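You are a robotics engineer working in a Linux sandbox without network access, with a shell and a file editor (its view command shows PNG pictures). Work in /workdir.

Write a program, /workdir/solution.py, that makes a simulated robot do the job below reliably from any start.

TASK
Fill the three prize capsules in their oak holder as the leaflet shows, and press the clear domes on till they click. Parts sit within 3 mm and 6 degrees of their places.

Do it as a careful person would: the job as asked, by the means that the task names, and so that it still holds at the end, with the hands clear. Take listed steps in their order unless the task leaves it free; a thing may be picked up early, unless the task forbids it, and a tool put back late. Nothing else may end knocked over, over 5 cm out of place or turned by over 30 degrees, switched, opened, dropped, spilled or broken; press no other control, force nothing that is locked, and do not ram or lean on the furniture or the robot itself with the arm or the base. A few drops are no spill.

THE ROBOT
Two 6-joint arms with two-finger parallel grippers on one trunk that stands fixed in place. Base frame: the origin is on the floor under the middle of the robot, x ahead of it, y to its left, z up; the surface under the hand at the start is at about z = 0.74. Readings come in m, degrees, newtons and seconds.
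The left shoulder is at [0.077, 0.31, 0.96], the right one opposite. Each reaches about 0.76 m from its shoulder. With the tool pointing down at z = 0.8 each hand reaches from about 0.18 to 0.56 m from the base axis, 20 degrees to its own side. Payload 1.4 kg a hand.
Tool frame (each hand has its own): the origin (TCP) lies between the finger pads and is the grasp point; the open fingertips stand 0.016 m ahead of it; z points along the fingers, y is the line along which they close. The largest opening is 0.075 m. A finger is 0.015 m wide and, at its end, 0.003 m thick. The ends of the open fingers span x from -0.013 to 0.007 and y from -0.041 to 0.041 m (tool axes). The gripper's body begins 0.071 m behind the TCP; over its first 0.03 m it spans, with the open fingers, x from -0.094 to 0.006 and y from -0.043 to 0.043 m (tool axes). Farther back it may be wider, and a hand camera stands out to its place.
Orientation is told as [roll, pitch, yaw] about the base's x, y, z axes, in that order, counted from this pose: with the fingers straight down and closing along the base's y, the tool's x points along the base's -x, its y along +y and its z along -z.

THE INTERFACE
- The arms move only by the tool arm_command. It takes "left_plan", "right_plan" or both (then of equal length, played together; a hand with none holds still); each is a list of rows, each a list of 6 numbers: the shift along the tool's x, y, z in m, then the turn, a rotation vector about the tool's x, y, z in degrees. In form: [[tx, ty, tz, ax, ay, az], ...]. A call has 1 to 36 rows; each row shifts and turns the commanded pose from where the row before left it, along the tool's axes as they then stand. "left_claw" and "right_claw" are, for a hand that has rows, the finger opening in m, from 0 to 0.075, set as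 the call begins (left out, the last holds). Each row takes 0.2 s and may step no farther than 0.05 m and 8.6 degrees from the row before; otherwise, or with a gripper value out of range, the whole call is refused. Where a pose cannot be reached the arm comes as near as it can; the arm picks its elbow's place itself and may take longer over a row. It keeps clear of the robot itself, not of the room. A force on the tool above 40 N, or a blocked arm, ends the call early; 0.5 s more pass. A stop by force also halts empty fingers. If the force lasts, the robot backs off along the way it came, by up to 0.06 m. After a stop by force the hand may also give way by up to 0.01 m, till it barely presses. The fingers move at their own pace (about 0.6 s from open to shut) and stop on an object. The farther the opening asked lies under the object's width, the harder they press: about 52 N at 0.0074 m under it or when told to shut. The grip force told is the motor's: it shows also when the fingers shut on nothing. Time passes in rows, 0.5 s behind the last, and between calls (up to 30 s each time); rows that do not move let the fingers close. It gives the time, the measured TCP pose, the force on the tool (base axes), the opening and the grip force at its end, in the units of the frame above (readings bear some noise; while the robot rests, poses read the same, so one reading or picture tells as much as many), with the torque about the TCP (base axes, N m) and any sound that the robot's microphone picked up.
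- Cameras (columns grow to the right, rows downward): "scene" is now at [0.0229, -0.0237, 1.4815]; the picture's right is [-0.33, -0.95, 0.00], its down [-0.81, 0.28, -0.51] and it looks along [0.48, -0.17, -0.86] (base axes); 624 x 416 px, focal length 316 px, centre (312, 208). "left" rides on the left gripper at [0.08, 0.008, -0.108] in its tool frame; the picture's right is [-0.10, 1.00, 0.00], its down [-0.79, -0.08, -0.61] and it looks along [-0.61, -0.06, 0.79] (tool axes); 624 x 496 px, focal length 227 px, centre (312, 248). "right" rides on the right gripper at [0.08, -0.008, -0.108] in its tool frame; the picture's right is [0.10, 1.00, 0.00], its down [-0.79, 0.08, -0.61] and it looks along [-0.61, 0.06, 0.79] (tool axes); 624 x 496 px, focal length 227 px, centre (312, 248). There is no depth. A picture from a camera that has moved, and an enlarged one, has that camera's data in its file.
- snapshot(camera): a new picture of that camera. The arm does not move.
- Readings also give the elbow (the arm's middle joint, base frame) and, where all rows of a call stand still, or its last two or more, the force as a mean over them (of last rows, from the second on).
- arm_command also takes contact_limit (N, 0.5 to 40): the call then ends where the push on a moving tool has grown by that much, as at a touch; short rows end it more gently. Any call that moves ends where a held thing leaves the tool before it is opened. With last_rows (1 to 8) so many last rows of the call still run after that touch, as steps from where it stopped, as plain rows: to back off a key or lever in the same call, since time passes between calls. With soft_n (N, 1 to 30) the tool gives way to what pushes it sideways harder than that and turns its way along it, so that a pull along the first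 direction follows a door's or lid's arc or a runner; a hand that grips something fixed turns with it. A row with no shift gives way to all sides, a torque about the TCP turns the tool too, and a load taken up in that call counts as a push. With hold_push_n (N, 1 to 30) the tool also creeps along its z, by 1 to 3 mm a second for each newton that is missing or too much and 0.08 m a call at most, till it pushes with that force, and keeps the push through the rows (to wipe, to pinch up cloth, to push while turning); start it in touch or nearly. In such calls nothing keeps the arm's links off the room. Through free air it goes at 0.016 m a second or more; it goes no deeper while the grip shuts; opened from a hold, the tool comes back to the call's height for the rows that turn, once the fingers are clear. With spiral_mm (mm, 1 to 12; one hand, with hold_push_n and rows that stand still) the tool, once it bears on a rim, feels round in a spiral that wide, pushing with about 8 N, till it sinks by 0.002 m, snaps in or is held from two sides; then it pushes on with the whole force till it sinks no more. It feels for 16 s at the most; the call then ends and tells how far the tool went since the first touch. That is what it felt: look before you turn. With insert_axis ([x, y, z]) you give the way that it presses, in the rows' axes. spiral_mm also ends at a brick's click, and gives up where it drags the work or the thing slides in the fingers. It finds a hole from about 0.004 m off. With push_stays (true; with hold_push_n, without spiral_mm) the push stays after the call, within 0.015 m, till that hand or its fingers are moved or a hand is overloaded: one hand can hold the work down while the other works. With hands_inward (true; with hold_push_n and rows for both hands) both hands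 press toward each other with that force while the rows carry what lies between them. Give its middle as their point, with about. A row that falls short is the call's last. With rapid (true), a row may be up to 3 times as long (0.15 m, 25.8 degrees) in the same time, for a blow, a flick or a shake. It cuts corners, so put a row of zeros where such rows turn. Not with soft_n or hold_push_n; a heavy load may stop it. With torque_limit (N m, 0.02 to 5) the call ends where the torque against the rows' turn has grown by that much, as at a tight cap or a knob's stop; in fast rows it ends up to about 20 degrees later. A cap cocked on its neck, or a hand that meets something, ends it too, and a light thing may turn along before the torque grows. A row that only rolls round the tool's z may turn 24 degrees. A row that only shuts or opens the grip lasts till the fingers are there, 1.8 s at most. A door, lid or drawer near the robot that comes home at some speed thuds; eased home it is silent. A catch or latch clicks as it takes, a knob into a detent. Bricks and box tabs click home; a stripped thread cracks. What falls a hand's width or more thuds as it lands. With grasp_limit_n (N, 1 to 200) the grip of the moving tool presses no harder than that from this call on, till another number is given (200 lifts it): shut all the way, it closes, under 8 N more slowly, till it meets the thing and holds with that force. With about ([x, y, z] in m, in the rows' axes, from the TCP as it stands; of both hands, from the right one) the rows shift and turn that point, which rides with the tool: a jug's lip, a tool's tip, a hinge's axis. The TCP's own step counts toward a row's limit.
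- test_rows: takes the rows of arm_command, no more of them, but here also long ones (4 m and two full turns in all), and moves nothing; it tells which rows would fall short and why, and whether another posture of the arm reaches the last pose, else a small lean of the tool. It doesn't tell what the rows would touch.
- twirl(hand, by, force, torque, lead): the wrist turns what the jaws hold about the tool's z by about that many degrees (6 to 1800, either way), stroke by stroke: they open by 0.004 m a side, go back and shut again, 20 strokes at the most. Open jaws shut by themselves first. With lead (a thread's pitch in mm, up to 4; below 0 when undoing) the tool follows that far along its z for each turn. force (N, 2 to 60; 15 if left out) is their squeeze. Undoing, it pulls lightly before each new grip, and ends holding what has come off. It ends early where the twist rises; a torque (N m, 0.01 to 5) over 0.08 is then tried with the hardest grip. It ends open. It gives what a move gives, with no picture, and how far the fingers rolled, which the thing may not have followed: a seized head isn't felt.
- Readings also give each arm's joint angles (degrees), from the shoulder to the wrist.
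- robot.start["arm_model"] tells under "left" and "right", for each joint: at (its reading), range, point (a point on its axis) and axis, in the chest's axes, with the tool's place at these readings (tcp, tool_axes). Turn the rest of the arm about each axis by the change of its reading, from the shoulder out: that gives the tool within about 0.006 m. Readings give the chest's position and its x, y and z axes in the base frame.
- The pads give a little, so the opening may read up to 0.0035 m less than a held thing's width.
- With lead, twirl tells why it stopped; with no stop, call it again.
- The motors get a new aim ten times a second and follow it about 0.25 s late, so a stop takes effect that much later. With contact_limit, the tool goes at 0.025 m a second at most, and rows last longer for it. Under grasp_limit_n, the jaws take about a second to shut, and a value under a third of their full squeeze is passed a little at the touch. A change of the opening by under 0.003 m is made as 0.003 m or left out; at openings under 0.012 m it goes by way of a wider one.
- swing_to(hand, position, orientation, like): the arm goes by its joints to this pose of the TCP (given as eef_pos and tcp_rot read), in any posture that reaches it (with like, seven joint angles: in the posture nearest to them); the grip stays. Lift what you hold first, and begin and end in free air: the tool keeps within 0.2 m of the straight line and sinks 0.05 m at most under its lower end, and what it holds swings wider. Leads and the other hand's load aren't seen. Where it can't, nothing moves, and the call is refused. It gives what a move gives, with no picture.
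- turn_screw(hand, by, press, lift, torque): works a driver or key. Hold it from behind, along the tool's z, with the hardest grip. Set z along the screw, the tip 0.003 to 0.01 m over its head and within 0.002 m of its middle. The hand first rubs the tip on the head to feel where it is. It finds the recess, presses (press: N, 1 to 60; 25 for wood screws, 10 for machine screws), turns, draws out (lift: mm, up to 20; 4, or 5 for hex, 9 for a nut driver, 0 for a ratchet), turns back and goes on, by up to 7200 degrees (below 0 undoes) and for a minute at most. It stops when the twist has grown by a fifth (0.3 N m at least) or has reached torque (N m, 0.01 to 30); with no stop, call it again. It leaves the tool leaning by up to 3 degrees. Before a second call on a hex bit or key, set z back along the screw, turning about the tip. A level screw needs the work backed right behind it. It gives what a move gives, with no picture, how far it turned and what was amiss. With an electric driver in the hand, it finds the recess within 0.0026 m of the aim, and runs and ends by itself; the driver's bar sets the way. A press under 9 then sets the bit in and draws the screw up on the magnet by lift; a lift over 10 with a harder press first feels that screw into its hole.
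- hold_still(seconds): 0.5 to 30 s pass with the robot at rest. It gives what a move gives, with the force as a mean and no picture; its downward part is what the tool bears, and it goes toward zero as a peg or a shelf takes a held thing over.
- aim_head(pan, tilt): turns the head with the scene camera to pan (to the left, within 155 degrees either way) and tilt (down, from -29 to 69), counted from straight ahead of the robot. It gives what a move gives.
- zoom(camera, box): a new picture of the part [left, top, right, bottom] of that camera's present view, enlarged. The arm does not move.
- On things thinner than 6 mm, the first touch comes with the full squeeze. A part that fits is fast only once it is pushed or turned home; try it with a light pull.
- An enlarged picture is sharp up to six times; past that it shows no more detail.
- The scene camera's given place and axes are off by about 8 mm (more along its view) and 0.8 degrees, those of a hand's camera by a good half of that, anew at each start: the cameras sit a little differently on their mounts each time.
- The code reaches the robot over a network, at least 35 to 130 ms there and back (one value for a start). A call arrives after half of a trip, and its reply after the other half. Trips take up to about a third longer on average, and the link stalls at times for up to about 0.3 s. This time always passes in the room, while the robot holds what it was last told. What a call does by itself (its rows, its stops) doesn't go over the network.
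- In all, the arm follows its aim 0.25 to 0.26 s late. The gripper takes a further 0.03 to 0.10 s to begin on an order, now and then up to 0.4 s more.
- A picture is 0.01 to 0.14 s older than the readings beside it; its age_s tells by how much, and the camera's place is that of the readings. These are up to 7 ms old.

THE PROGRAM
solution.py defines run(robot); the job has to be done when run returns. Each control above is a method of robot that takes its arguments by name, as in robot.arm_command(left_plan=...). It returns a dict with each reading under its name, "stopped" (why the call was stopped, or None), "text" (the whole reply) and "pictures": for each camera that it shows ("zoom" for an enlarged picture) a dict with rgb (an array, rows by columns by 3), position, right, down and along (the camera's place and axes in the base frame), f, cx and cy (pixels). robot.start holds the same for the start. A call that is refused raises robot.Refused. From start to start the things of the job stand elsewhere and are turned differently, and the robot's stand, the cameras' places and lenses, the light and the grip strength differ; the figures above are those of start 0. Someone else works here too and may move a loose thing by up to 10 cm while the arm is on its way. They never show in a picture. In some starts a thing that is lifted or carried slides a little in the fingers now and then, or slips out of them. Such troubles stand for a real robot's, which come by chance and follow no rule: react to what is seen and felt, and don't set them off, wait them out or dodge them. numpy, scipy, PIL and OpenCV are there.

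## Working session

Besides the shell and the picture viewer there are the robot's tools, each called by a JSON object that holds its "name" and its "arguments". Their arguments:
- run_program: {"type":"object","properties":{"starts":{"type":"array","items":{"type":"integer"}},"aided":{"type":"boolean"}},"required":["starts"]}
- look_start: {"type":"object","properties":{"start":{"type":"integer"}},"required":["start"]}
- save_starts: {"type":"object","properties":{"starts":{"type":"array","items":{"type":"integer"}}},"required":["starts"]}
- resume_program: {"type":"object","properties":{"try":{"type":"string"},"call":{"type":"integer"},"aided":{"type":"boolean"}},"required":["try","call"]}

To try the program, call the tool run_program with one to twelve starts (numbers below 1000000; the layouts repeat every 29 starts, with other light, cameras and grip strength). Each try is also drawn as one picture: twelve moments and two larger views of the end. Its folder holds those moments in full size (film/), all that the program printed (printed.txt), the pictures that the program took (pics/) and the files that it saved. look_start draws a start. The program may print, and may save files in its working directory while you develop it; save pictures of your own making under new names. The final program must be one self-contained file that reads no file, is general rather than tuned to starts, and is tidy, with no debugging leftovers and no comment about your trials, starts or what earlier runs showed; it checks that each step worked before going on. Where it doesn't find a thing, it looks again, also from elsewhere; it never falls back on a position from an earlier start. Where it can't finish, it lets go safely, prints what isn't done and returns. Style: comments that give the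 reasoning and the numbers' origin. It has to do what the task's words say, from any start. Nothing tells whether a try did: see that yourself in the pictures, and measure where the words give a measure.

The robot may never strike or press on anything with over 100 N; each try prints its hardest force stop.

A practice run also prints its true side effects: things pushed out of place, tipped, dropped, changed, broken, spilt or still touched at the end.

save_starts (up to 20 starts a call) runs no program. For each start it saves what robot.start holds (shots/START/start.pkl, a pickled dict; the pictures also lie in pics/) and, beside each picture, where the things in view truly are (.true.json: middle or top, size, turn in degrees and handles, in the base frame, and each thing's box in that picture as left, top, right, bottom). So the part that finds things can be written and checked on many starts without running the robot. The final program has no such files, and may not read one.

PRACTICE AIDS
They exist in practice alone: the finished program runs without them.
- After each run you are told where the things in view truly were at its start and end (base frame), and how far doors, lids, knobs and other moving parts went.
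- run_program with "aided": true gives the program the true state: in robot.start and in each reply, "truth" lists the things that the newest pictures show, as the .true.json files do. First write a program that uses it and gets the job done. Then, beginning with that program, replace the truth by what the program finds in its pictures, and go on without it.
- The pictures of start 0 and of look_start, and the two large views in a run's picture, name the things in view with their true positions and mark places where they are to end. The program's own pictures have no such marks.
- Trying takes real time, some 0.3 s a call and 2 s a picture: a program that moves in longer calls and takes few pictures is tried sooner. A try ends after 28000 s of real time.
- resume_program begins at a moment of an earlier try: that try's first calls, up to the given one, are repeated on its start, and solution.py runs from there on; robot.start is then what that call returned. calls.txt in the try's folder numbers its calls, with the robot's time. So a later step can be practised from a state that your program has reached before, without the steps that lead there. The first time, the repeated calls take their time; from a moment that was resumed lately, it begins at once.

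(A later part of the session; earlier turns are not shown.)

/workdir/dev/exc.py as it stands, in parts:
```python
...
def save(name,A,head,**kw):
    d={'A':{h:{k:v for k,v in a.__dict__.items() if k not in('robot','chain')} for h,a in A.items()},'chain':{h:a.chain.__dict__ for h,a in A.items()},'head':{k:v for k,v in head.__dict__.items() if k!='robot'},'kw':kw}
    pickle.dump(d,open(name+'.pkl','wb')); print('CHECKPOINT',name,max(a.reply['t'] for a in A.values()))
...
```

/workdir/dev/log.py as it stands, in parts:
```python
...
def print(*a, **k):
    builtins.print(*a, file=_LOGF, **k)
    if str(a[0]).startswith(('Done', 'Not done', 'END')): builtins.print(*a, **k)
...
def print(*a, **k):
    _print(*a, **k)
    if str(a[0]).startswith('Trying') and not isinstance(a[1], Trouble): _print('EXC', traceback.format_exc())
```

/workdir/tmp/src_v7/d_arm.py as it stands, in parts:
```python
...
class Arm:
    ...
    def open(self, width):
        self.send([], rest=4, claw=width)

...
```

```bash
cd /workdir && cat dev/show.py; cat dev/util.py | head -60; ls runs/070_start136/pics | grep png | tail -62 | tr '\n' ' '; echo; sed -n 1,389p src/d_arm.py
```

```text
# usage: show.py run idx... [-c cols] [-k scale] [-r (raw too)]
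exec(open('/workdir/dev/util.py').read())
a=sys.argv[1:]; opt=lambda f,d:(type(d)(a.pop(a.index(f)+1)),a.remove(f))[0] if f in a else d
cols=opt('-c',3);k=opt('-k',0.8);raw=opt('-r',0); crop=opt('-p',0)
ims=[];lab=[];cache={}
for x in a:
    if '_' in x: run=x; L=load_log(run); continue
    e=L[int(x)]; v,sh,f=entry(e); cr=(f.where[:3,3]+UP*sh.height/2,crop) if crop else None
    if raw: ims.append(overlay(v,[],k,cr)); lab.append('')
    ims.append(overlay(v,[(sh,f.where)],k,cr)); lab.append(f"{run[:3]} {x} {e['who'].split('/')[-2:]} {f.support:.2f}")
sheet(ims,cols,labels=lab)
import sys,glob,pickle,json,time
from PIL import Image
for _f in sorted(glob.glob('/workdir/src/[a-z]_*.py')): exec(compile(open(_f).read(),_f,'exec'))
np.set_printoptions(linewidth=200,suppress=True,precision=2)
def overlay(view,items,k=1,crop=None):
    im=cv2.resize(np.clip(255*(view.rgb/255)**.75,0,255).astype(np.uint8),None,fx=k,fy=k,interpolation=cv2.INTER_CUBIC)
    for it in items:
        shape,where=it[:2]; pts=visible_edges(view.behind(it[2]) if len(it)>2 and len(it[2]) else view,shape,where,count=70)[0]
        P=apply(where,pts)
        if hasattr(shape,'loop'): P=np.vstack([P,apply(where,shape.loop+ring(2*MM,0,0,8))])
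        for u in view.project(P): cv2.circle(im,(int((u[0]*k-.5)*16),int((u[1]*k-.5)*16)),14,(0,255,255) if len(it)<4 else it[3],-1,cv2.LINE_AA,4)
    if crop is not None:
        c=view.project(crop[0])*k; im=cv2.getRectSubPix(im,(crop[1],crop[1]),(float(c[0]),float(c[1])))
    return im
def sheet(ims,cols,name='/workdir/tmp/m.png',labels=None):
    h=max(i.shape[0] for i in ims);w=max(i.shape[1] for i in ims); W=np.zeros((h*((len(ims)+cols-1)//cols),w*cols,3),np.uint8)
    for i,m in enumerate(ims):
        m=m.copy()
        if labels: cv2.putText(m,str(labels[i]),(3,13),0,.45,(255,255,0),1,cv2.LINE_AA)
        W[h*(i//cols):h*(i//cols)+m.shape[0],w*(i%cols):w*(i%cols)+m.shape[1]]=m
    Image.fromarray(W).save(name)
def grey_gains(rgb):
    m=np.median(rgb.reshape(-1,3),0); return m.mean()/m
from scipy.spatial import cKDTree
U=np.array([MM]*3+[DEG]*3)
def refine(build,x,sx,obs,rounds=5,reach=2.5,verbose=True):
    """obs: list of [view,pose,blockers,prior pose,sigma]; joint shape fit, poses marginalised"""
    x=np.array(x,float);x0=x.copy();sx=np.array(sx,float)
    for it in range(rounds):
        sh=build(x); Hs=np.diag(sx**-2.);g=(x0-x)/sx**2; sup=[];rms=[]
        alts=[build(x+.05*np.eye(len(x))[i]*np.minimum(sx,1)) for i in range(len(x))]
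        for o in obs:
            v,w,bl,pr,sg=o; v=v.behind(bl); f=fit(v,sh,pr,sg,.0008,start=w); o[1]=w=f.where; sup.append(f.support)
            pts,n,_,_=visible_edges(v,sh,w); W=apply(w,pts); u=v.project(W); rc=max(reach,.0005*v.scale(w[:3,3]))
            off,sl=slopes(v.tone,u,n,rc); m,stv=peaks(off,np.linalg.norm(sl,axis=2),rc)
            wt=(stv>.12)/(1+(m/(.3*rc))**2)**2/(.5*rc)**2; rms.append(np.sqrt((wt*m*m).sum()/wt.sum()))
            Jp=np.array([((v.project(apply(nudged(w,1e-5*e),pts))-u)*n).sum(1)/1e-5 for e in np.eye(6)]).T
            def dist(s2):
                p2,n2,_=edges_of(v,s2,w,900); u2=v.project(apply(w,p2)); d,i=cKDTree(np.c_[u2,3*n2]).query(np.c_[u,3*n]); return np.clip(((u2[i]-u)*n2[i]).sum(1),-1.5,1.5)*(d<2)
            d0=dist(sh); Jx=np.array([(dist(a)-d0)/(.05*min(sx[i],1)) for i,a in enumerate(alts)]).T
            A=Jp.T@(Jp*wt[:,None])+np.diag(sg**-2.); B=Jp.T@(Jx*wt[:,None]); b=Jp.T@(wt*m)+gap(w,pr)/sg**2
            Hs+=Jx.T@(Jx*wt[:,None])-B.T@np.linalg.solve(A,B); g+=Jx.T@(wt*m)-B.T@np.linalg.solve(A,b)
        x=x+np.linalg.solve(Hs,g)
        if verbose: print(it,x,'sup',np.mean(sup).round(3),'rms',np.mean(rms).round(3))
    print('sd',np.sqrt(np.diag(np.linalg.inv(Hs))), 'sups',np.round(sup,2))
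    return x

def plot(series,title='',w=300,h=220):
    im=np.full((h,w,3),255,np.uint8); X=np.concatenate([s[0] for s in series]);Y=np.concatenate([s[1] for s in series])
    x0,x1,y0,y1=X.min(),X.max()+1e-9,Y.min(),Y.max()+1e-9
    cols=[(0,0,200),(200,0,0),(0,140,0),(0,0,0),(200,120,0)]
    for s,c in zip(series,cols):
        P=np.c_[10+(np.array(s[0])-x0)/(x1-x0)*(w-20),h-20-(np.array(s[1])-y0)/(y1-y0)*(h-45)]
        if len(s)<3: cv2.polylines(im,[np.int32(P*16)],False,c,1,cv2.LINE_AA,4)
        for p in P: cv2.circle(im,(int(p[0]),int(p[1])),2,c,-1)
    cv2.putText(im,f'{title}',(3,12),0,.4,(0,0,0),1,cv2.LINE_AA); cv2.putText(im,f'x {x0:.2f}..{x1:.2f} y {y0:.2f}..{y1:.2f}',(3,h-4),0,.4,(0,0,0),1,cv2.LINE_AA)
    return im

def load_log(run):
    return pickle.load(open(f'/workdir/runs/{run}/log.pkl','rb'))
462_zoom.png 463_zoom.png 466_zoom.png 467_zoom.png 470_zoom.png 489_zoom.png 490_zoom.png 491_zoom.png 492_zoom.png 496_zoom.png 497_zoom.png 500_zoom.png 501_zoom.png 502_zoom.png 503_zoom.png 504_zoom.png 505_zoom.png 506_zoom.png 509_zoom.png 510_zoom.png 513_zoom.png 514_zoom.png 515_zoom.png 520_zoom.png 530_zoom.png 531_zoom.png 535_zoom.png 547_zoom.png 548_zoom.png 549_zoom.png 550_zoom.png 553_zoom.png 554_zoom.png 557_zoom.png 583_zoom.png 584_zoom.png 585_zoom.png 586_zoom.png 589_zoom.png 590_zoom.png 593_zoom.png 594_zoom.png 595_zoom.png 596_zoom.png 597_zoom.png 601_zoom.png 614_zoom.png 615_zoom.png 619_zoom.png 626_zoom.png 627_zoom.png 628_zoom.png 629_zoom.png 634_zoom.png 635_zoom.png 638_zoom.png 655_zoom.png 656_zoom.png 657_zoom.png 658_zoom.png 663_zoom.png 664_zoom.png 
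# ---------------------------------------------------------------- arms

JOINTS = [0, 1, 3, 4, 5, 6]  # the third of the seven readings belongs to no joint


class Chain:
    """An arm's kinematics as robot.start gives them; works on many poses at once."""

    def __init__(self, model, chest):
        self.zero, self.limits = np.radians(model["at"])[JOINTS], np.radians(model["range"])[JOINTS]
        self.points = np.array(model["point"])[JOINTS] + chest
        self.axes = np.array(model["axis"])[JOINTS]
        self.axes /= np.linalg.norm(self.axes, axis=1)[:, None]
        axes = Rotation.from_matrix(np.transpose(model["tool_axes"])).as_matrix()
        self.tool = pose(np.array(model["tcp"]) + chest, axes)
        self.twists = np.zeros((6, 4, 4))
        for twist, axis, point in zip(self.twists, self.axes, self.points):
            twist[:3, :3], twist[:3, 3] = np.cross(np.eye(3), axis), np.cross(point, axis)

    def forward(self, joints):
        """Tool poses (n, 4, 4) and their Jacobians (n, 6, 6)."""
        frames = np.tile(np.eye(4), (len(joints), 1, 1))
        axes, points = np.zeros((2, len(joints), 6, 3))
        for j, twist in enumerate(self.twists):
            axes[:, j] = frames[:, :3, :3] @ self.axes[j]
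            points[:, j] = frames[:, :3, :3] @ self.points[j] + frames[:, :3, 3]
            angle = (joints[:, j] - self.zero[j])[:, None, None]
            frames = frames @ (np.eye(4) + np.sin(angle) * twist + (1 - np.cos(angle)) * (twist @ twist))
        tools = frames @ self.tool
        levers = np.cross(axes, tools[:, None, :3, 3] - points)
        return tools, np.concatenate([levers, axes], 2).transpose(0, 2, 1)

    def solve(self, targets, joints=None):
        """Joint angles for the poses (near these, else elbow up), and which poses they do reach."""
        if joints is None:
            azimuth = self.azimuth(targets)
            joints = np.tile(np.radians([0, 30, 90, 40, 90, 0]), (len(targets), 1))
            joints[:, 0], joints[:, 5] = -azimuth, wrap(heading_of(targets) - azimuth)
        for _ in range(25):
            tools, jacobians = self.forward(joints)
            turns = turn_of(targets[:, :3, :3] @ tools[:, :3, :3].transpose(0, 2, 1))
            miss = np.c_[targets[:, :3, 3] - tools[:, :3, 3], turns]
            if np.abs(miss).max() < 1e-5:
                break
            across = jacobians.transpose(0, 2, 1)
            step = np.linalg.solve(across @ jacobians + 2e-5 * np.eye(6), across @ miss[..., None])[..., 0]
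            joints = joints + step / np.maximum(1, np.abs(step).max(1, keepdims=True) / 0.4)
        return joints, np.abs(miss).max(1) < 0.3 * MM

    def azimuth(self, poses):
        return np.arctan2(poses[..., 1, 3] - self.points[0, 1], poses[..., 0, 3] - self.points[0, 0])


def heading_of(tools):
    """Where the hand faces: 0 when it closes along y with its camera on the robot's side."""
    return np.arctan2(-tools[..., 0, 1], tools[..., 1, 1])


def hand_axes(heading, lean):
    """The tool's axes with the fingertips leaning forward, away from the camera's side."""
    return turn(UP * heading) @ turn([0, -lean, 0]) @ POINTING_DOWN


class Arm:
    """One arm with its camera. All poses that go in and out are true ones, as far as known.

    errors holds what the readings miss: the base's pose (6), each joint's offset (6), each
    joint's give under the hand's weight (6) and the camera's pose on the hand (6).
    """

    # What the task leads one to expect of these errors.
    EXPECTED = np.r_[spread(12, 6, 0.5, 1.5), np.full(6, 2 * DEG), np.full(6, 2 * DEG),
                     spread(5, 5, 0.5, 0.5)]
    # N m per radian: a joint's torque over its lag behind the command, as the readings give them.
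    STIFFNESS = np.array([80, 80, 80, 10, 10, 10])

    def __init__(self, robot, side):
        self.robot, self.side = robot, side
        self.chain = Chain(robot.start["arm_model"][side], np.array(robot.start["chest position"]))
        picture = robot.start["pictures"][side]
        self.lens = picture["f"], np.array([picture["cx"], picture["cy"]])
        self.mount = inverse(tool_pose(robot.start, side)) @ given_camera(picture)
        self.errors, self.sightings, self.gains = np.zeros(24), [], np.ones(3)
        self.parked = self.shut = self.clicked = False
        self.blocked = []  # poses that it didn't get down to
        self.note(robot.start)

    def note(self, reply):
        self.reply = reply
        self.clicked |= any(line.startswith("heard") and ("snap" in line or "click" in line)
                            for line in reply.get("text", "").splitlines())
        self.reading, self.width = tool_pose(reply, self.side), reply[self.side + "_grip_width"]
        coarse = np.radians(reply[self.side + "_joint angles"])[None, JOINTS]
        self.joints = self.chain.solve(self.reading[None], coarse)[0][0]  # the pose has more digits
        return reply

    # ---- the error model

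    def bent(self, joints, errors):
        """What is to be added to the joints' readings; a Jacobian's z row is the weight's lever."""
        return errors[6:12] + errors[12:18] * self.chain.forward(joints)[1][:, 2]

    def base(self, errors):
        foot = pose(self.chain.points[0])
        return nudged(foot, errors[:6]) @ inverse(foot)

    def tools_at(self, joints, errors):
        return self.base(errors) @ self.chain.forward(joints + self.bent(joints, errors))[0]

    def joints_for(self, tools, near=None):
        """The readings at which the tool truly has these poses, and which can be had."""
        true, reached = self.chain.solve(inverse(self.base(self.errors)) @ tools, near)
        return true - self.bent(true - self.bent(true, self.errors), self.errors), reached

    def ease(self, tools):
        """For each pose, how far the joints stay from their stops (below 0: out of reach)."""
        joints, reached = self.joints_for(tools)
        room = np.minimum(joints - self.chain.limits[:, 0], self.chain.limits[:, 1] - joints)
        room[:, 2] = (room[:, 2] - 14 * DEG) / 2  # a nearly straight arm can't be steered along its length
        return np.where(reached, room.min(1), -1.0)

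    @property
    def tool(self):
        return self.tools_at(self.joints[None], self.errors)[0]

    @property
    def force(self):
        return np.array(self.reply.get(self.side + "_mean force", self.reply[self.side + "_force"]))

    @property
    def holding(self):
        return self.shut and self.width > 8 * MM

    @property
    def eye(self):
        """The camera's pose on the hand."""
        return nudged(self.mount, self.errors[18:])

    @property
    def camera(self):
        return self.tool @ self.eye

    def learn(self, view, found, true_place, on_hand=False):
        """Refit the errors, now that a thing of known place (on_hand: in tool axes) was seen."""
        # Backlash, which the model leaves out, is some 0.7 mm and 0.15 degrees at the holder.
        slack = spread(0.1, 0.1, 0.3, 0.3) if on_hand else spread(0.7, 0.7, 0.15, 0.15)
        unseen = spread(100, 100, 30, 30)  # a few straight edges leave some of the pose open
        doubt = np.linalg.inv(found.information + np.diag(unseen ** -2.0)) + np.diag(slack ** 2)
        weights = np.linalg.inv(np.linalg.cholesky(doubt))
        self.sightings.append((self.joints, inverse(view.camera) @ found.where, true_place, weights, on_hand))
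        joints, seen, places, weights, on_hand = map(np.array, zip(*self.sightings))

        def misses(scaled):
            errors = scaled * self.EXPECTED
            tools = np.where(on_hand[:, None, None], np.eye(4), self.tools_at(joints, errors))
            poses = tools @ nudged(self.mount, errors[18:]) @ seen
            turns = turn_of(poses[:, :3, :3] @ places[:, :3, :3].transpose(0, 2, 1))
            miss = np.c_[poses[:, :3, 3] - places[:, :3, 3], turns]
            return np.r_[(weights @ miss[..., None]).ravel(), scaled]

        best = least_squares(misses, self.errors / self.EXPECTED, loss="soft_l1", f_scale=3, xtol=1e-4)
        self.errors = best.x * self.EXPECTED

    # ---- pictures

    def rest(self):
        """Wait till the arm is still: a picture is older than the readings beside it."""
        for _ in range(5):
            before = self.reading
            self.note(self.robot.hold_still(seconds=0.5))
            if np.all(np.abs(gap(before, self.reading)) < spread(0.5, 0.5, 0.2, 0.2)):
                break

    def picture(self, points, still=False):
        """A picture, enlarged to just hold these points; that also exposes it for them."""
        if not still:
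            self.rest()
        return enlarged(self.robot, self.side, self.camera, *self.lens, points)

    def look(self, points, blockers=(), still=False):
        return self.view(self.picture(points, still), blockers)

    def view(self, picture, blockers=()):
        hand = [apply(self.tool, piece) for piece in hand_pieces(self.width)]
        return View(picture, self.camera, self.gains).behind(hand + list(blockers))

    # ---- moves

    def send(self, poses, rest=3, claw=None, **options):
        """Command the steps between these poses (as read).

        The arm creeps on for 0.5 s, hence the still rows; over them the force reads as a mean.
        """
        steps = [inverse(before) @ after for before, after in zip(poses, poses[1:])]
        rows = [[*map(float, step[:3, 3]), *map(float, np.degrees(turn_of(step[:3, :3])))] for step in steps]
        rows += [[0] * 6] * rest
        if claw is not None:
            options[self.side + "_claw"], self.shut = float(min(claw, 0.075)), claw == 0
        self.parked = False
        for first in range(0, len(rows), 36):
            reply = self.note(self.robot.arm_command(**{self.side + "_plan": rows[first:first + 36]}, **options))
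            if reply["stopped"]:
                raise Trouble("the %s arm was stopped: %s" % (self.side, reply["stopped"]))

    def open(self, width):
        self.send([], rest=4, claw=width)

    def close(self, force):
        """Touch softly first: a hard first touch jolts the part, and throws about what lies in it."""
        for limit in (4, force):
            self.send([], rest=7, claw=0, grasp_limit_n=limit)  # under a limit the jaws take a second

    def route(self, start, end, pace):
        """Poses, one for each row, that take the joints gently from start to end, by pace a row at most."""
        tools = self.chain.forward(np.linspace(start, end, 11))[0]
        steps = np.array([gap(before, after) for before, after in zip(tools, tools[1:])])
        rows = len(steps) * np.max(np.linalg.norm(steps.reshape(-1, 2, 3), axis=2) / [pace, 7 * DEG])
        share = np.linspace(0, 1, int(1.5 * rows) + 2)[:, None]  # midway it is half again as fast
        return list(self.chain.forward(start + (end - start) * share ** 2 * (3 - 2 * share))[0])

    def reach(self, tool, near=None):
        joints, reached = self.joints_for(tool[None], near)
        if not reached[0]:
            raise Trouble("the %s arm doesn't reach" % self.side)
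        return joints

    def sweep(self, tool, pace=35 * MM, **options):
        """To the pose by the joints' shortest way, which keeps them all in range."""
        self.send(self.route(self.joints, self.reach(tool)[0], pace), **options)

    def line(self, tool, pace=15 * MM):
        """Straight to the pose, by pace a row at most; slower where the joints have far to turn."""
        joints = self.reach(tool, self.joints[None])
        way = gap(self.reading, self.chain.forward(joints)[0][0])
        length = max(np.linalg.norm(way[:3]), 0.3 * np.abs(joints - self.joints).max())  # 0.3 m: a link
        count = int(max(length / pace, np.linalg.norm(way[3:]) / (5 * DEG))) + 1
        self.send([nudged(self.reading, way * k / count) for k in range(count + 1)])

    def settle(self, tool, across=1 * MM, height=1.5 * MM):
        """Bring the tool to within so much of the pose; gives False if something is in its way.

        Friction leaves it short of its aim, so what is left is commanded again. Turning back in
        height takes 7 mm of command; twice as much without effect means a touch, of some 4 N.
        A stretched arm is stiffer, so there the force tells of it first.
        """
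        lag = np.zeros(3)
        for k in range(20):
            before = self.tool
            miss = gap(before, tool)
            if np.hypot(*miss[:2]) < across * (1 + k / 20) and abs(miss[2]) < height * (1 + k / 20):
                break
            miss[2] *= abs(miss[2]) > height / 2
            self.line(nudged(before, 0.85 * miss), pace=4 * MM)
            lag += 0.85 * miss[:3] - gap(before, self.tool)[:3]
            if np.linalg.norm(lag) > 15 * MM or (self.force[2] > 4 and np.linalg.norm(self.force) > 9):
                self.line(shifted(self.tool, -0.7 * lag))
                return False
        return True

    def wind(self, step, pace=8 * MM):
        """Move the joints' aims by this step."""
        self.send(self.route(self.joints, self.joints + step, pace))

    def nod(self, rise):
        """Raise the tool with the shoulder alone.

        Along a straight line the elbow breaks loose first and drags the tool sideways.
        """
        self.wind(np.eye(6)[1] * rise / self.chain.forward(self.joints[None])[1][0, 2, 1])

    def bear(self, force, lever=(0, 0, 0)):
        """Push straight down, at this offset from the TCP; gives the joints' step that it took.

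        The joints are springs. A command straight down would push outward too, with half the
        force, so each joint is wound up by just the torque that the straight push asks of it.
        """
        bent = self.bent(self.joints[None], self.errors)[0]
        read, true = self.chain.forward(np.array([self.joints, self.joints + bent]))[1]
        felt = -np.r_[self.force, self.reply[self.side + "_wrist_torque"]]
        wanted = np.r_[-UP * force, np.cross(lever, -UP * force)]
        step = 0.85 * (true.T @ wanted - read.T @ felt) / self.STIFFNESS
        self.wind(step)
        return step

    def rub(self, way):
        """From just above a thing, press on it with some 2 N, slide it that way and leave it."""
        self.nod(-5 * MM)
        for _ in range(3):
            if self.force[2] < 1.3:
                self.bear(2)
        end = self.tool[:3, 3] + way * (1 + 1.2 * MM / np.linalg.norm(way))  # backlash swallows about so much
        for _ in range(12):
            miss = (end - self.tool[:3, 3]) * [1, 1, 0]
            if np.linalg.norm(miss) < 0.4 * MM or miss @ way < 0:
                break
            self.line(shifted(self.tool, 0.85 * miss), pace=2 * MM)
        self.bear(0.5)  # a wrist left wound up would drag the thing back as the load comes off
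        touching = self.tool[2, 3]
        for _ in range(4):
            if self.tool[2, 3] < touching + 2 * MM:
                self.nod(10 * MM)
        self.line(shifted(self.tool, UP * HOVER))

    def stir(self, way):
        """From the top of a thing, circle a little lower round a point that way off, to tip it over."""
        middle = shifted(self.tool, way - UP * 4 * MM)
        for step in ring(7 * MM, 0, count=6):
            self.line(shifted(middle, step), pace=2 * MM)
        self.line(shifted(middle, UP * HOVER))

    def press(self, point, forces):
        """Push straight down on a point of the held thing with each force in turn, till it clicks."""
        lever, wound = point - self.tool[:3, 3], np.zeros(6)
        try:
            for force in forces:
                if not self.clicked:
                    wound += self.bear(force, lever)
        except Trouble:  # the jolt of the click may stop the arm, which then backs off by itself
            return
        self.wind(-0.9 * wound, 15 * MM)  # the rest has gone into the click; undoing that too would lift the cup

    # ---- calibration

    def viewpoints(self, holder, count):
        """Poses as unlike as may be, from which the whole holder shows above the fingertips."""
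        draws = np.random.default_rng(0).uniform([-0.12, -0.1, 0.12, -50 * DEG, 0],
                                                 [0.05, 0.1, 0.2, 50 * DEG, 35 * DEG], (1500, 5))
        tools = np.array([pose(holder[:3, 3] + draw[:3], hand_axes(self.chain.azimuth(holder) + draw[3], draw[4]))
                          for draw in draws])
        local = np.array([apply(inverse(tool @ self.mount) @ holder, HOLDER.points) for tool in tools])
        slant = local[..., :2] / local[..., 2:]  # tangents; the picture ends at 1.37 and 1.09
        tools = tools[np.all((slant > [-1.25, -0.95]) & (slant < [1.25, -0.15]), (1, 2))]
        tools = tools[self.ease(tools) > 12 * DEG]
        joints = self.joints_for(tools)[0] * [2, 2, 1, 1, 1, 0.6]  # the inner joints move the hand most
        chosen = [np.linalg.norm(joints - joints.mean(0), axis=1).argmin()]
        while len(chosen) < count:
            chosen.append(np.linalg.norm(joints[:, None] - joints[chosen], axis=2).min(1).argmax())
        return tools[chosen]

    def see_fingers(self):
        """Learn how the camera sits on the hand; gives whether the fingertips were made out."""
        tips = Shape("fingertips", [finger(side, self.width)[0] for side in (1, -1)], cut=0)
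        view = View(self.picture(around(tips, self.tool, 12 * MM)), self.mount)
        guesses = variants(np.eye(4), range(-18, 19, 3))  # four times what the camera is usually off
        found = hunt(view, tips, guesses, spread(6, 6, 0.5, 0.5), 18 * MM, 1 * MM)
        if found.support > 0.75:
            self.learn(view, found, np.eye(4), on_hand=True)
        return found.support > 0.75

    def calibrate(self, room):
        fingers, views, holder = False, 0, room.holder
        things = [piece for thing in room.things for piece in placed(*thing)]
        for tool in self.viewpoints(holder, 12):
            if self.ease(tool[None])[0] < 5 * DEG:  # what was learnt meanwhile may have put it out of reach
                continue
            self.sweep(tool, claw=0.075)
            fingers = fingers or self.see_fingers()
            # At first the holder may be 6 degrees and some centimetres from where it is expected.
            doubt, step = (10 * MM, 2 * MM) if views else (40 * MM, 4 * MM)
            picture = self.picture(around(HOLDER, holder, doubt))
            guesses = variants(holder, (-5, 0, 5)) if views else variants(holder, range(-32, 33, 8), range(-6, 7, 3))
            view = self.view(picture, things if views else ())
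            found = hunt(view, HOLDER, guesses, spread(30, 30, 6, 6), doubt, step, keep=10)
            if found.support > 0.75:
                if not views:
                    self.gains = white_balance(picture)
                self.learn(view, found, holder)
                views += 1
            if fingers and views >= 5:
                return
        raise Trouble("the %s hand's camera doesn't make out the holder or its fingers" % self.side)

    def tucked(self, tool, height, radius):
        """The pose lifted to that height at least, and drawn in to within that radius of the shoulder."""
        out = tool[:2, 3] - self.chain.points[0, :2]
        return shifted(tool, [*out * min(radius / np.linalg.norm(out) - 1, 0), max(height - tool[2, 3], 0)])

    def park(self):
        """Up and back, then to the robot's side, out of the head camera's way and the other arm's."""
        if not self.parked:
            # The tall things at the table's back begin some 0.57 m from the shoulders.
            above = np.array([self.tucked(self.tool, TABLE + rise, 0.52) for rise in np.arange(0.15, 0.06, -0.02)])
            above = above[self.ease(above) > 0]
            if len(above) and np.abs(above[0] - self.tool).max() > 20 * MM:
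                self.line(above[0], pace=25 * MM)
            self.sweep(pose([0.22, 0.52 if self.side == "left" else -0.52, 1.0], POINTING_DOWN))
            self.parked = True
```

```bash
cd /workdir && cat > dev/tail.py <<'E'
# usage: tail.py rundir n [skip]  : sheet of the last n hand-camera zooms
import sys,glob,json,numpy as np,cv2
from PIL import Image
run,n=sys.argv[1],int(sys.argv[2]); skip=int(sys.argv[3]) if len(sys.argv)>3 else 0
fs=sorted(glob.glob(f'/workdir/runs/{run}/pics/*.png'),key=lambda f:int(f.split('/')[-1].split('_')[0]))
fs=fs[len(fs)-skip-n:len(fs)-skip]
w=200;cols=8;W=np.zeros((w*((n+cols-1)//cols),w*cols,3),np.uint8)
for i,f in enumerate(fs):
    im=np.array(Image.open(f).convert('RGB'));k=w/max(im.shape[:2]);im=cv2.resize(im,None,fx=k,fy=k,interpolation=cv2.INTER_AREA)[:w,:w]
    cv2.putText(im,f.split('/')[-1].split('_')[0],(3,13),0,.5,(255,255,0),1,cv2.LINE_AA)
    W[w*(i//cols):w*(i//cols)+im.shape[0],w*(i%cols):w*(i%cols)+im.shape[1]]=im
Image.fromarray(W).save('/workdir/tmp/m.png')
E
python3 dev/tail.py 070_start136 64; cat runs/070_start136/pics/635_zoom.json | head -30; sed -n 304,350p src/g_job.py
```

```text
{"position": [0.4658, 0.0826, 0.9183], "right": [0.9684, -0.2429, 0.0558], "down": [-0.1829, -0.5404, 0.8213], "along": [-0.1695, -0.8056, -0.5678], "f": 692.8, "cx": 383.5, "cy": 756.0, "age_s": 0.035}        """Whether it is a charm so near something that no finger fits well between."""
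        near = self.room.without(thing.where).clearance(apply(thing.where, UP * 6 * MM))
        return thing.shape in CHARMS.values() and plan.cost > 2 * self.DIRECT and near < 30 * MM

    def move_aside(self, thing, plan):
        """Carry the thing to the plan's free spot; a wedged charm is drawn 25 mm clear instead."""
        if self.is_wedged(thing, plan):
            ways = ring(25 * MM, 0, count=24)
            paths = apply(thing.where, UP * 6 * MM) + ways * np.linspace(0.2, 1, 5)[:, None, None]
            self.slide(thing, ways[self.room.without(thing.where).clearance(paths).sum(0).argmax()], thing)
        else:
            self.carry(thing, plan, self.set_down)

    def slide(self, charm, way, mark):
        """Slide the charm with the shut fingers' tip; gives False if the tip didn't get down to it.

        Leaning by about 32 degrees, the fingers' wedge has 6 mm of room all round in a cup's mouth.
        mark is a thing that shows on the way down.
        """
        top = apply(charm.where, UP * (charm.shape.height + 2 * MM))
        arm, tool = easiest_pose(self.arms, self.room.without(mark.where), top, TIP, (28, 32, 36), 0)
        seen = self.hover(arm, tool, 0, mark)
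        reached = lower(arm, shifted(tool, gap(mark.where, seen)[:3]), 14 * MM, 1 * MM)
        if reached:
            arm.rub(way)
        elif self.in_hole(mark.where):  # it has come down on its edge, and so stands higher
            arm.stir(way)
        return reached

    def deliver(self, things, goal, put):
        """Take one of these things to the goal, or else half way; gives whether it got there."""
        plans = [best_plan(self.arms, self.room, thing, goal) for thing in things]
        thing, plan = min(zip(things, plans), key=lambda pair: pair[1].cost)
        if plan.cost > self.DIRECT:
            first, cost = self.relay(thing, goal)
            if cost < plan.cost - 1 or self.is_wedged(thing, first):
                self.move_aside(thing, first)
                return False
        if plan.cost > 40:
            raise Trouble("no hand gets at the %s" % thing.shape.name)
        self.carry(thing, plan, put)
        return True

    # ---- step 0: calibration, and parts that the filled holder would shield

    def calibrate(self, arm):
        self.survey()
```

View /workdir/tmp/m.png

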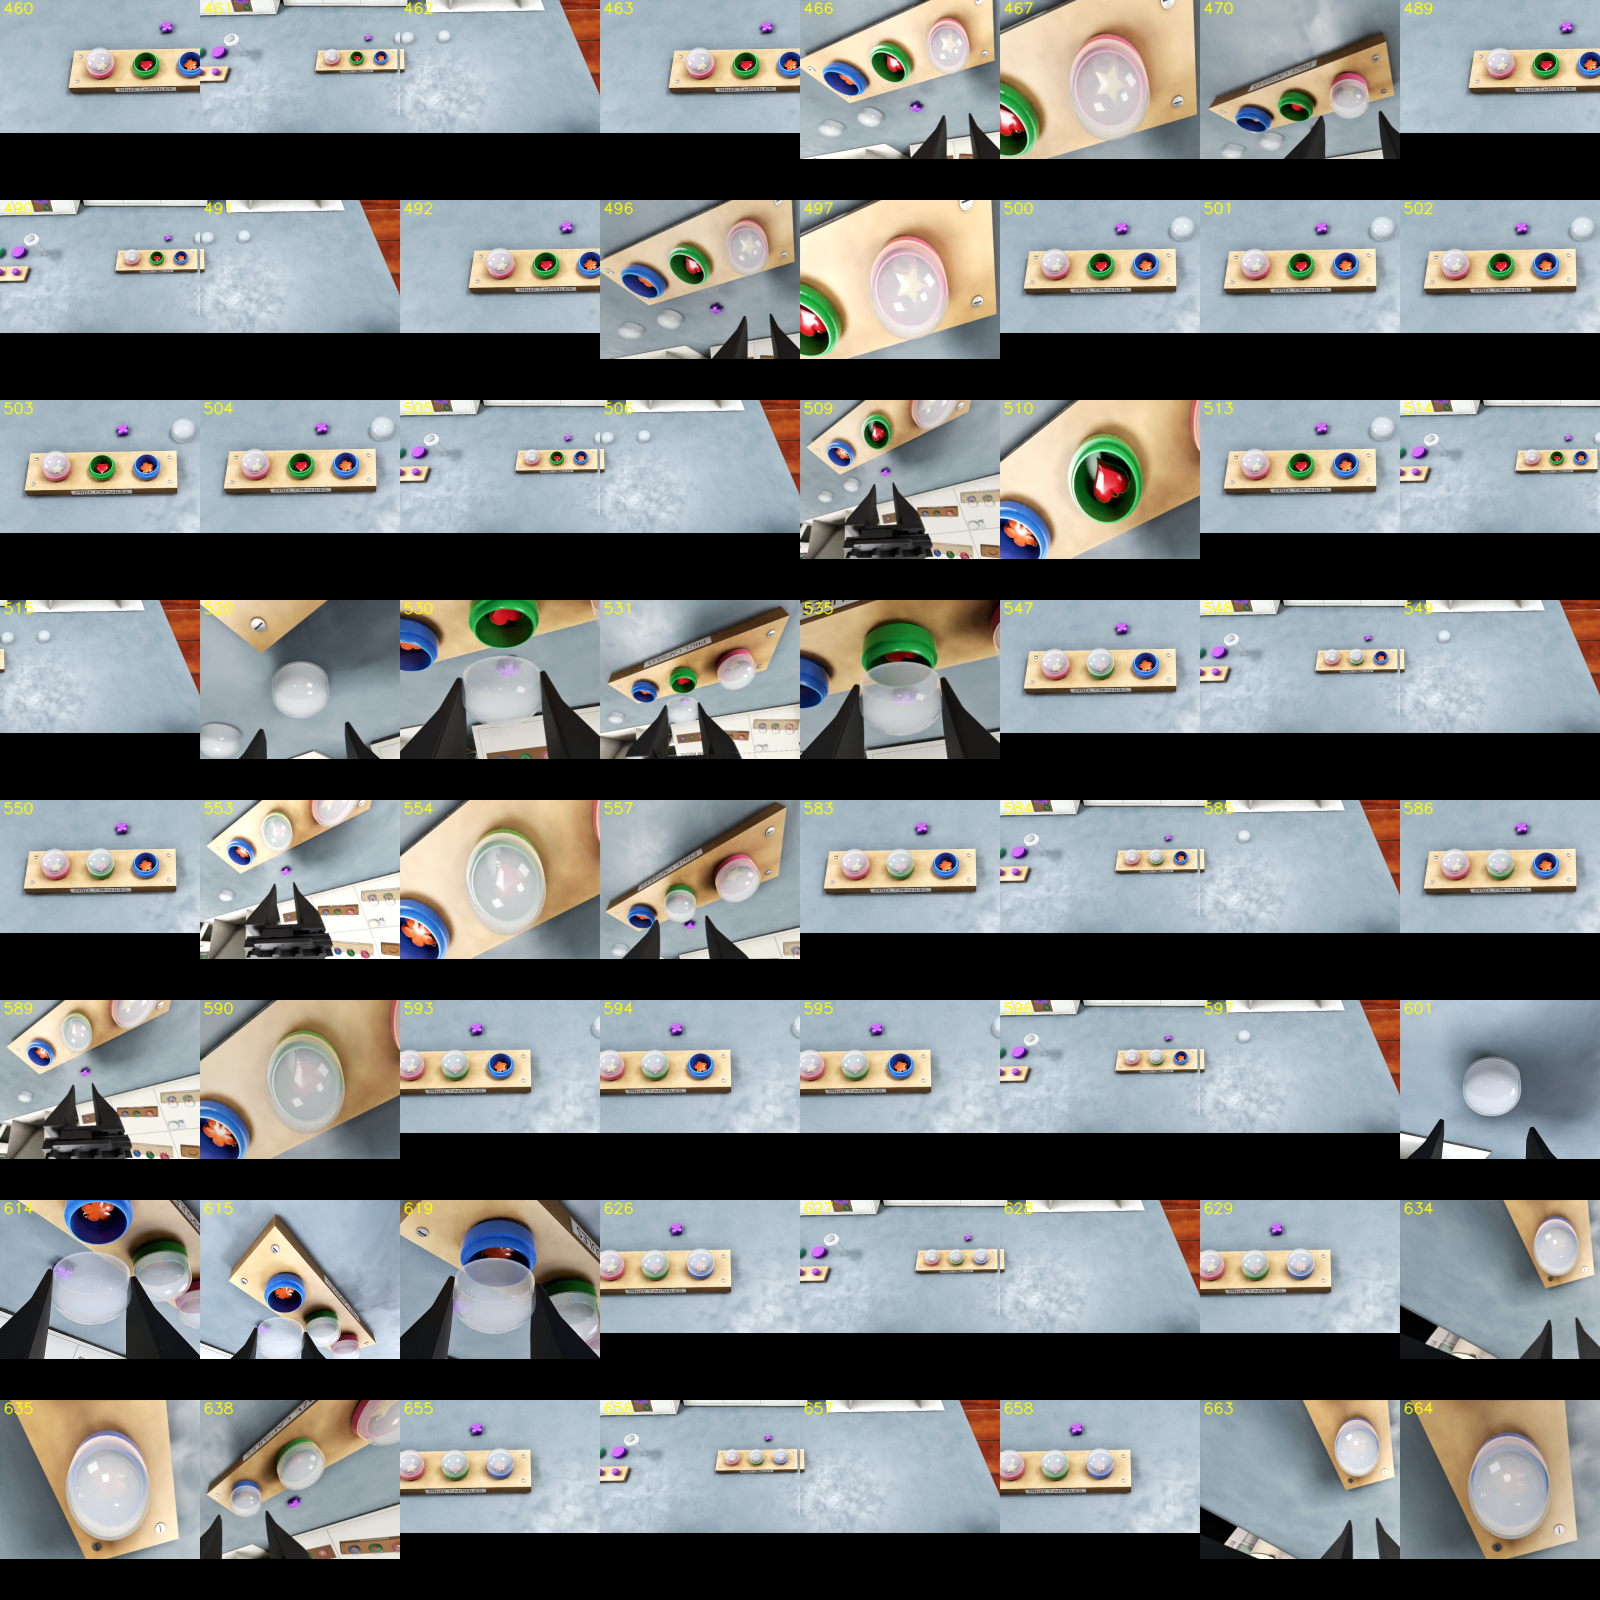

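```bash
cd /workdir && cat > solution.py <<'E'
def run(robot):
    s = robot.start
    print(s.get("text", "")[:1500])
    seen = {}
    for cam in ("left", "right", "scene"):
        r = robot.snapshot(camera=cam)
        t = r.get("truth")
        for th in (t if isinstance(t, list) else []):
            seen[str(th.get("name")) + str([round(v, 2) for v in th.get("middle", [0, 0, 0])])] = th
    for k, th in seen.items():
        if "capsule" in k or "puffy" in k:
            print({a: b for a, b in th.items() if a not in ("box", "size", "handles")})
E
sed -n 500,530p runs/070_start136/calls.txt | tr '\n' ';'
```

```text
500 884.8 s arm_command;501 885.8 s hold_still;502 885.9 s zoom;503 886.6 s zoom;504 888.9 s arm_command;505 890.0 s hold_still;506 890.0 s zoom;507 892.3 s arm_command;508 894.5 s arm_command;509 896.2 s arm_command;510 897.6 s arm_command;511 899.0 s arm_command;512 900.3 s arm_command;513 901.7 s arm_command;514 903.0 s arm_command;515 904.4 s arm_command;516 905.8 s arm_command;517 907.1 s arm_command;518 908.5 s arm_command;519 911.5 s arm_command;520 913.4 s arm_command;521 915.6 s arm_command;522 918.2 s arm_command;523 919.9 s arm_command;524 921.9 s arm_command;525 923.4 s arm_command;526 926.6 s arm_command;527 928.2 s arm_command;528 930.1 s arm_command;529 931.9 s arm_command;530 938.5 s arm_command;
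```

{"name": "resume_program", "arguments": {"try": "070_start136", "call": 520, "aided": true}}

```text
start 136: the program ran to its end; ended at 914 s after 3 calls; force stops 0; side effects: capsule dome is still touched; picture: runs/071_start136/film.png
truly, at the start (base frame, m): capsule cup middle [0.471, 0.274, 0.754], turned 102.0 degrees; puffy star charm middle [0.56, 0.185, 0.746], turned -26.0 degrees; capsule cup middle [0.391, 0.23, 0.754], turned -76.0 degrees; puffy heart charm middle [0.512, 0.331, 0.746], turned -80.0 degrees; capsule cup middle [0.371, 0.064, 0.754], turned -58.0 degrees; puffy flower charm middle [0.62, 0.348, 0.746], turned -141.0 degrees; capsule dome middle [0.546, -0.019, 0.754], turned -56.0 degrees; capsule dome middle [0.55, -0.14, 0.754], turned 110.0 degrees; capsule dome middle [0.627, 0.199, 0.754], turned -61.0 degrees; dispenser tube middle [0.505, 0.495, 0.781], turned -90.0 degrees; gumball bead middle [0.425, 0.545, 0.764], turned -90.0 degrees; puffy butterfly charm middle [0.551, 0.09, 0.746], turned -78.0 degrees; gumball bead middle [0.425, 0.595, 0.764], turned -90.0 degrees; bead rest middle [0.425, 0.595, 0.747], turned -90.0 degrees; dispenser lid middle [0.505, 0.57, 0.746], turned -90.0 degrees; gumball bead middle [0.425, 0.645, 0.764], turned -90.0 degrees
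truly, at the end (base frame, m): capsule cup middle [0.461, 0.194, 0.765], turned 151.0 degrees; puffy star charm middle [0.462, 0.194, 0.76], turned -91.0 degrees; capsule cup middle [0.46, 0.119, 0.765], turned -94.0 degrees; puffy heart charm middle [0.459, 0.12, 0.76], turned -89.0 degrees; capsule cup middle [0.459, 0.045, 0.765], turned -47.0 degrees; capsule dome middle [0.46, 0.118, 0.789], turned -37.0 degrees; capsule dome middle [0.55, -0.14, 0.754], turned 110.0 degrees; capsule dome middle [0.461, 0.194, 0.787], turned -76.0 degrees; puffy butterfly charm middle [0.551, 0.09, 0.746], turned -78.0 degrees; capsule leaflet middle [0.793, 0.186, 0.873], turned -92.0 degrees
t: 913.4
left_eef_pos: [0.4553, 0.1146, 0.7975]
left_tcp_rot: [-0.9, -22.5, -22.3]
left_force: [0.0, 0.2, -0.3]
left_mean force: [-0.01, -0.08, -0.11]
left_wrist_torque: [-0.03, -0.01, -0.02]
left_grip_width: 0.0426
left_finger_force: 32.6
left_joint angles: [24.9, 35.7, 0.0, 101.2, 20.5, 90.1, 2.4]
left_elbow: [0.218, 0.2268, 1.174]
right_eef_pos: [0.2155, -0.5143, 1.0003]
right_tcp_rot: [0.6, 4.2, -2.4]
right_force: [-0.4, 0.0, -0.1]
right_mean force: [0.02, 0.14, 0.33]
right_wrist_torque: [0.02, 0.03, -0.02]
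right_grip_width: 0.075
right_finger_force: 0.1
right_joint angles: [-45.9, 8.0, 0.0, 92.2, 83.2, 92.5, -43.5]
right_elbow: [0.099, -0.3409, 1.2209]
left joints allow a turn about the tool's z of: [120.0, -120.0]
chest position: [0.0002, 0.0, 0.96]
chest axes: [[1.0, 0.0, 0.0], [0.0, 1.0, 0.0], [0.0, 0.0, 1.0]]
head pan, tilt: [0.0, 58.0]
{'name': 'capsule cup', 'centre': [0.459, 0.045, 0.765], 'yaw': -47.0, 'tilt': 0, 'foot_top_z': [0.751, 0.779]}
{'name': 'puffy star charm', 'centre': [0.462, 0.194, 0.76], 'yaw': -91.0, 'tilt': 0, 'foot_top_z': [0.754, 0.766]}
{'name': 'puffy heart charm', 'centre': [0.459, 0.12, 0.76], 'yaw': -89.0, 'tilt': 0, 'foot_top_z': [0.754, 0.766]}
{'name': 'puffy flower charm', 'centre': [0.46, 0.046, 0.76], 'yaw': -90.0, 'tilt': 0, 'foot_top_z': [0.754, 0.766]}
{'name': 'capsule dome', 'centre': [0.461, 0.194, 0.787], 'yaw': -76.0, 'tilt': 0, 'foot_top_z': [0.773, 0.801]}
{'name': 'puffy butterfly charm', 'centre': [0.551, 0.09, 0.746], 'yaw': -78.0, 'tilt': 0, 'foot_top_z': [0.74, 0.752]}
{'name': 'capsule leaflet', 'centre': [0.793, 0.186, 0.873], 'yaw': -92.0, 'tilt': 0, 'foot_top_z': [0.74, 1.005]}
```

{"name": "save_starts", "arguments": {"starts": [136]}}

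```text
shots/136: start.pkl, pics/000_scene.true.json, pics/000_right.true.json, pics/000_left.true.json
```

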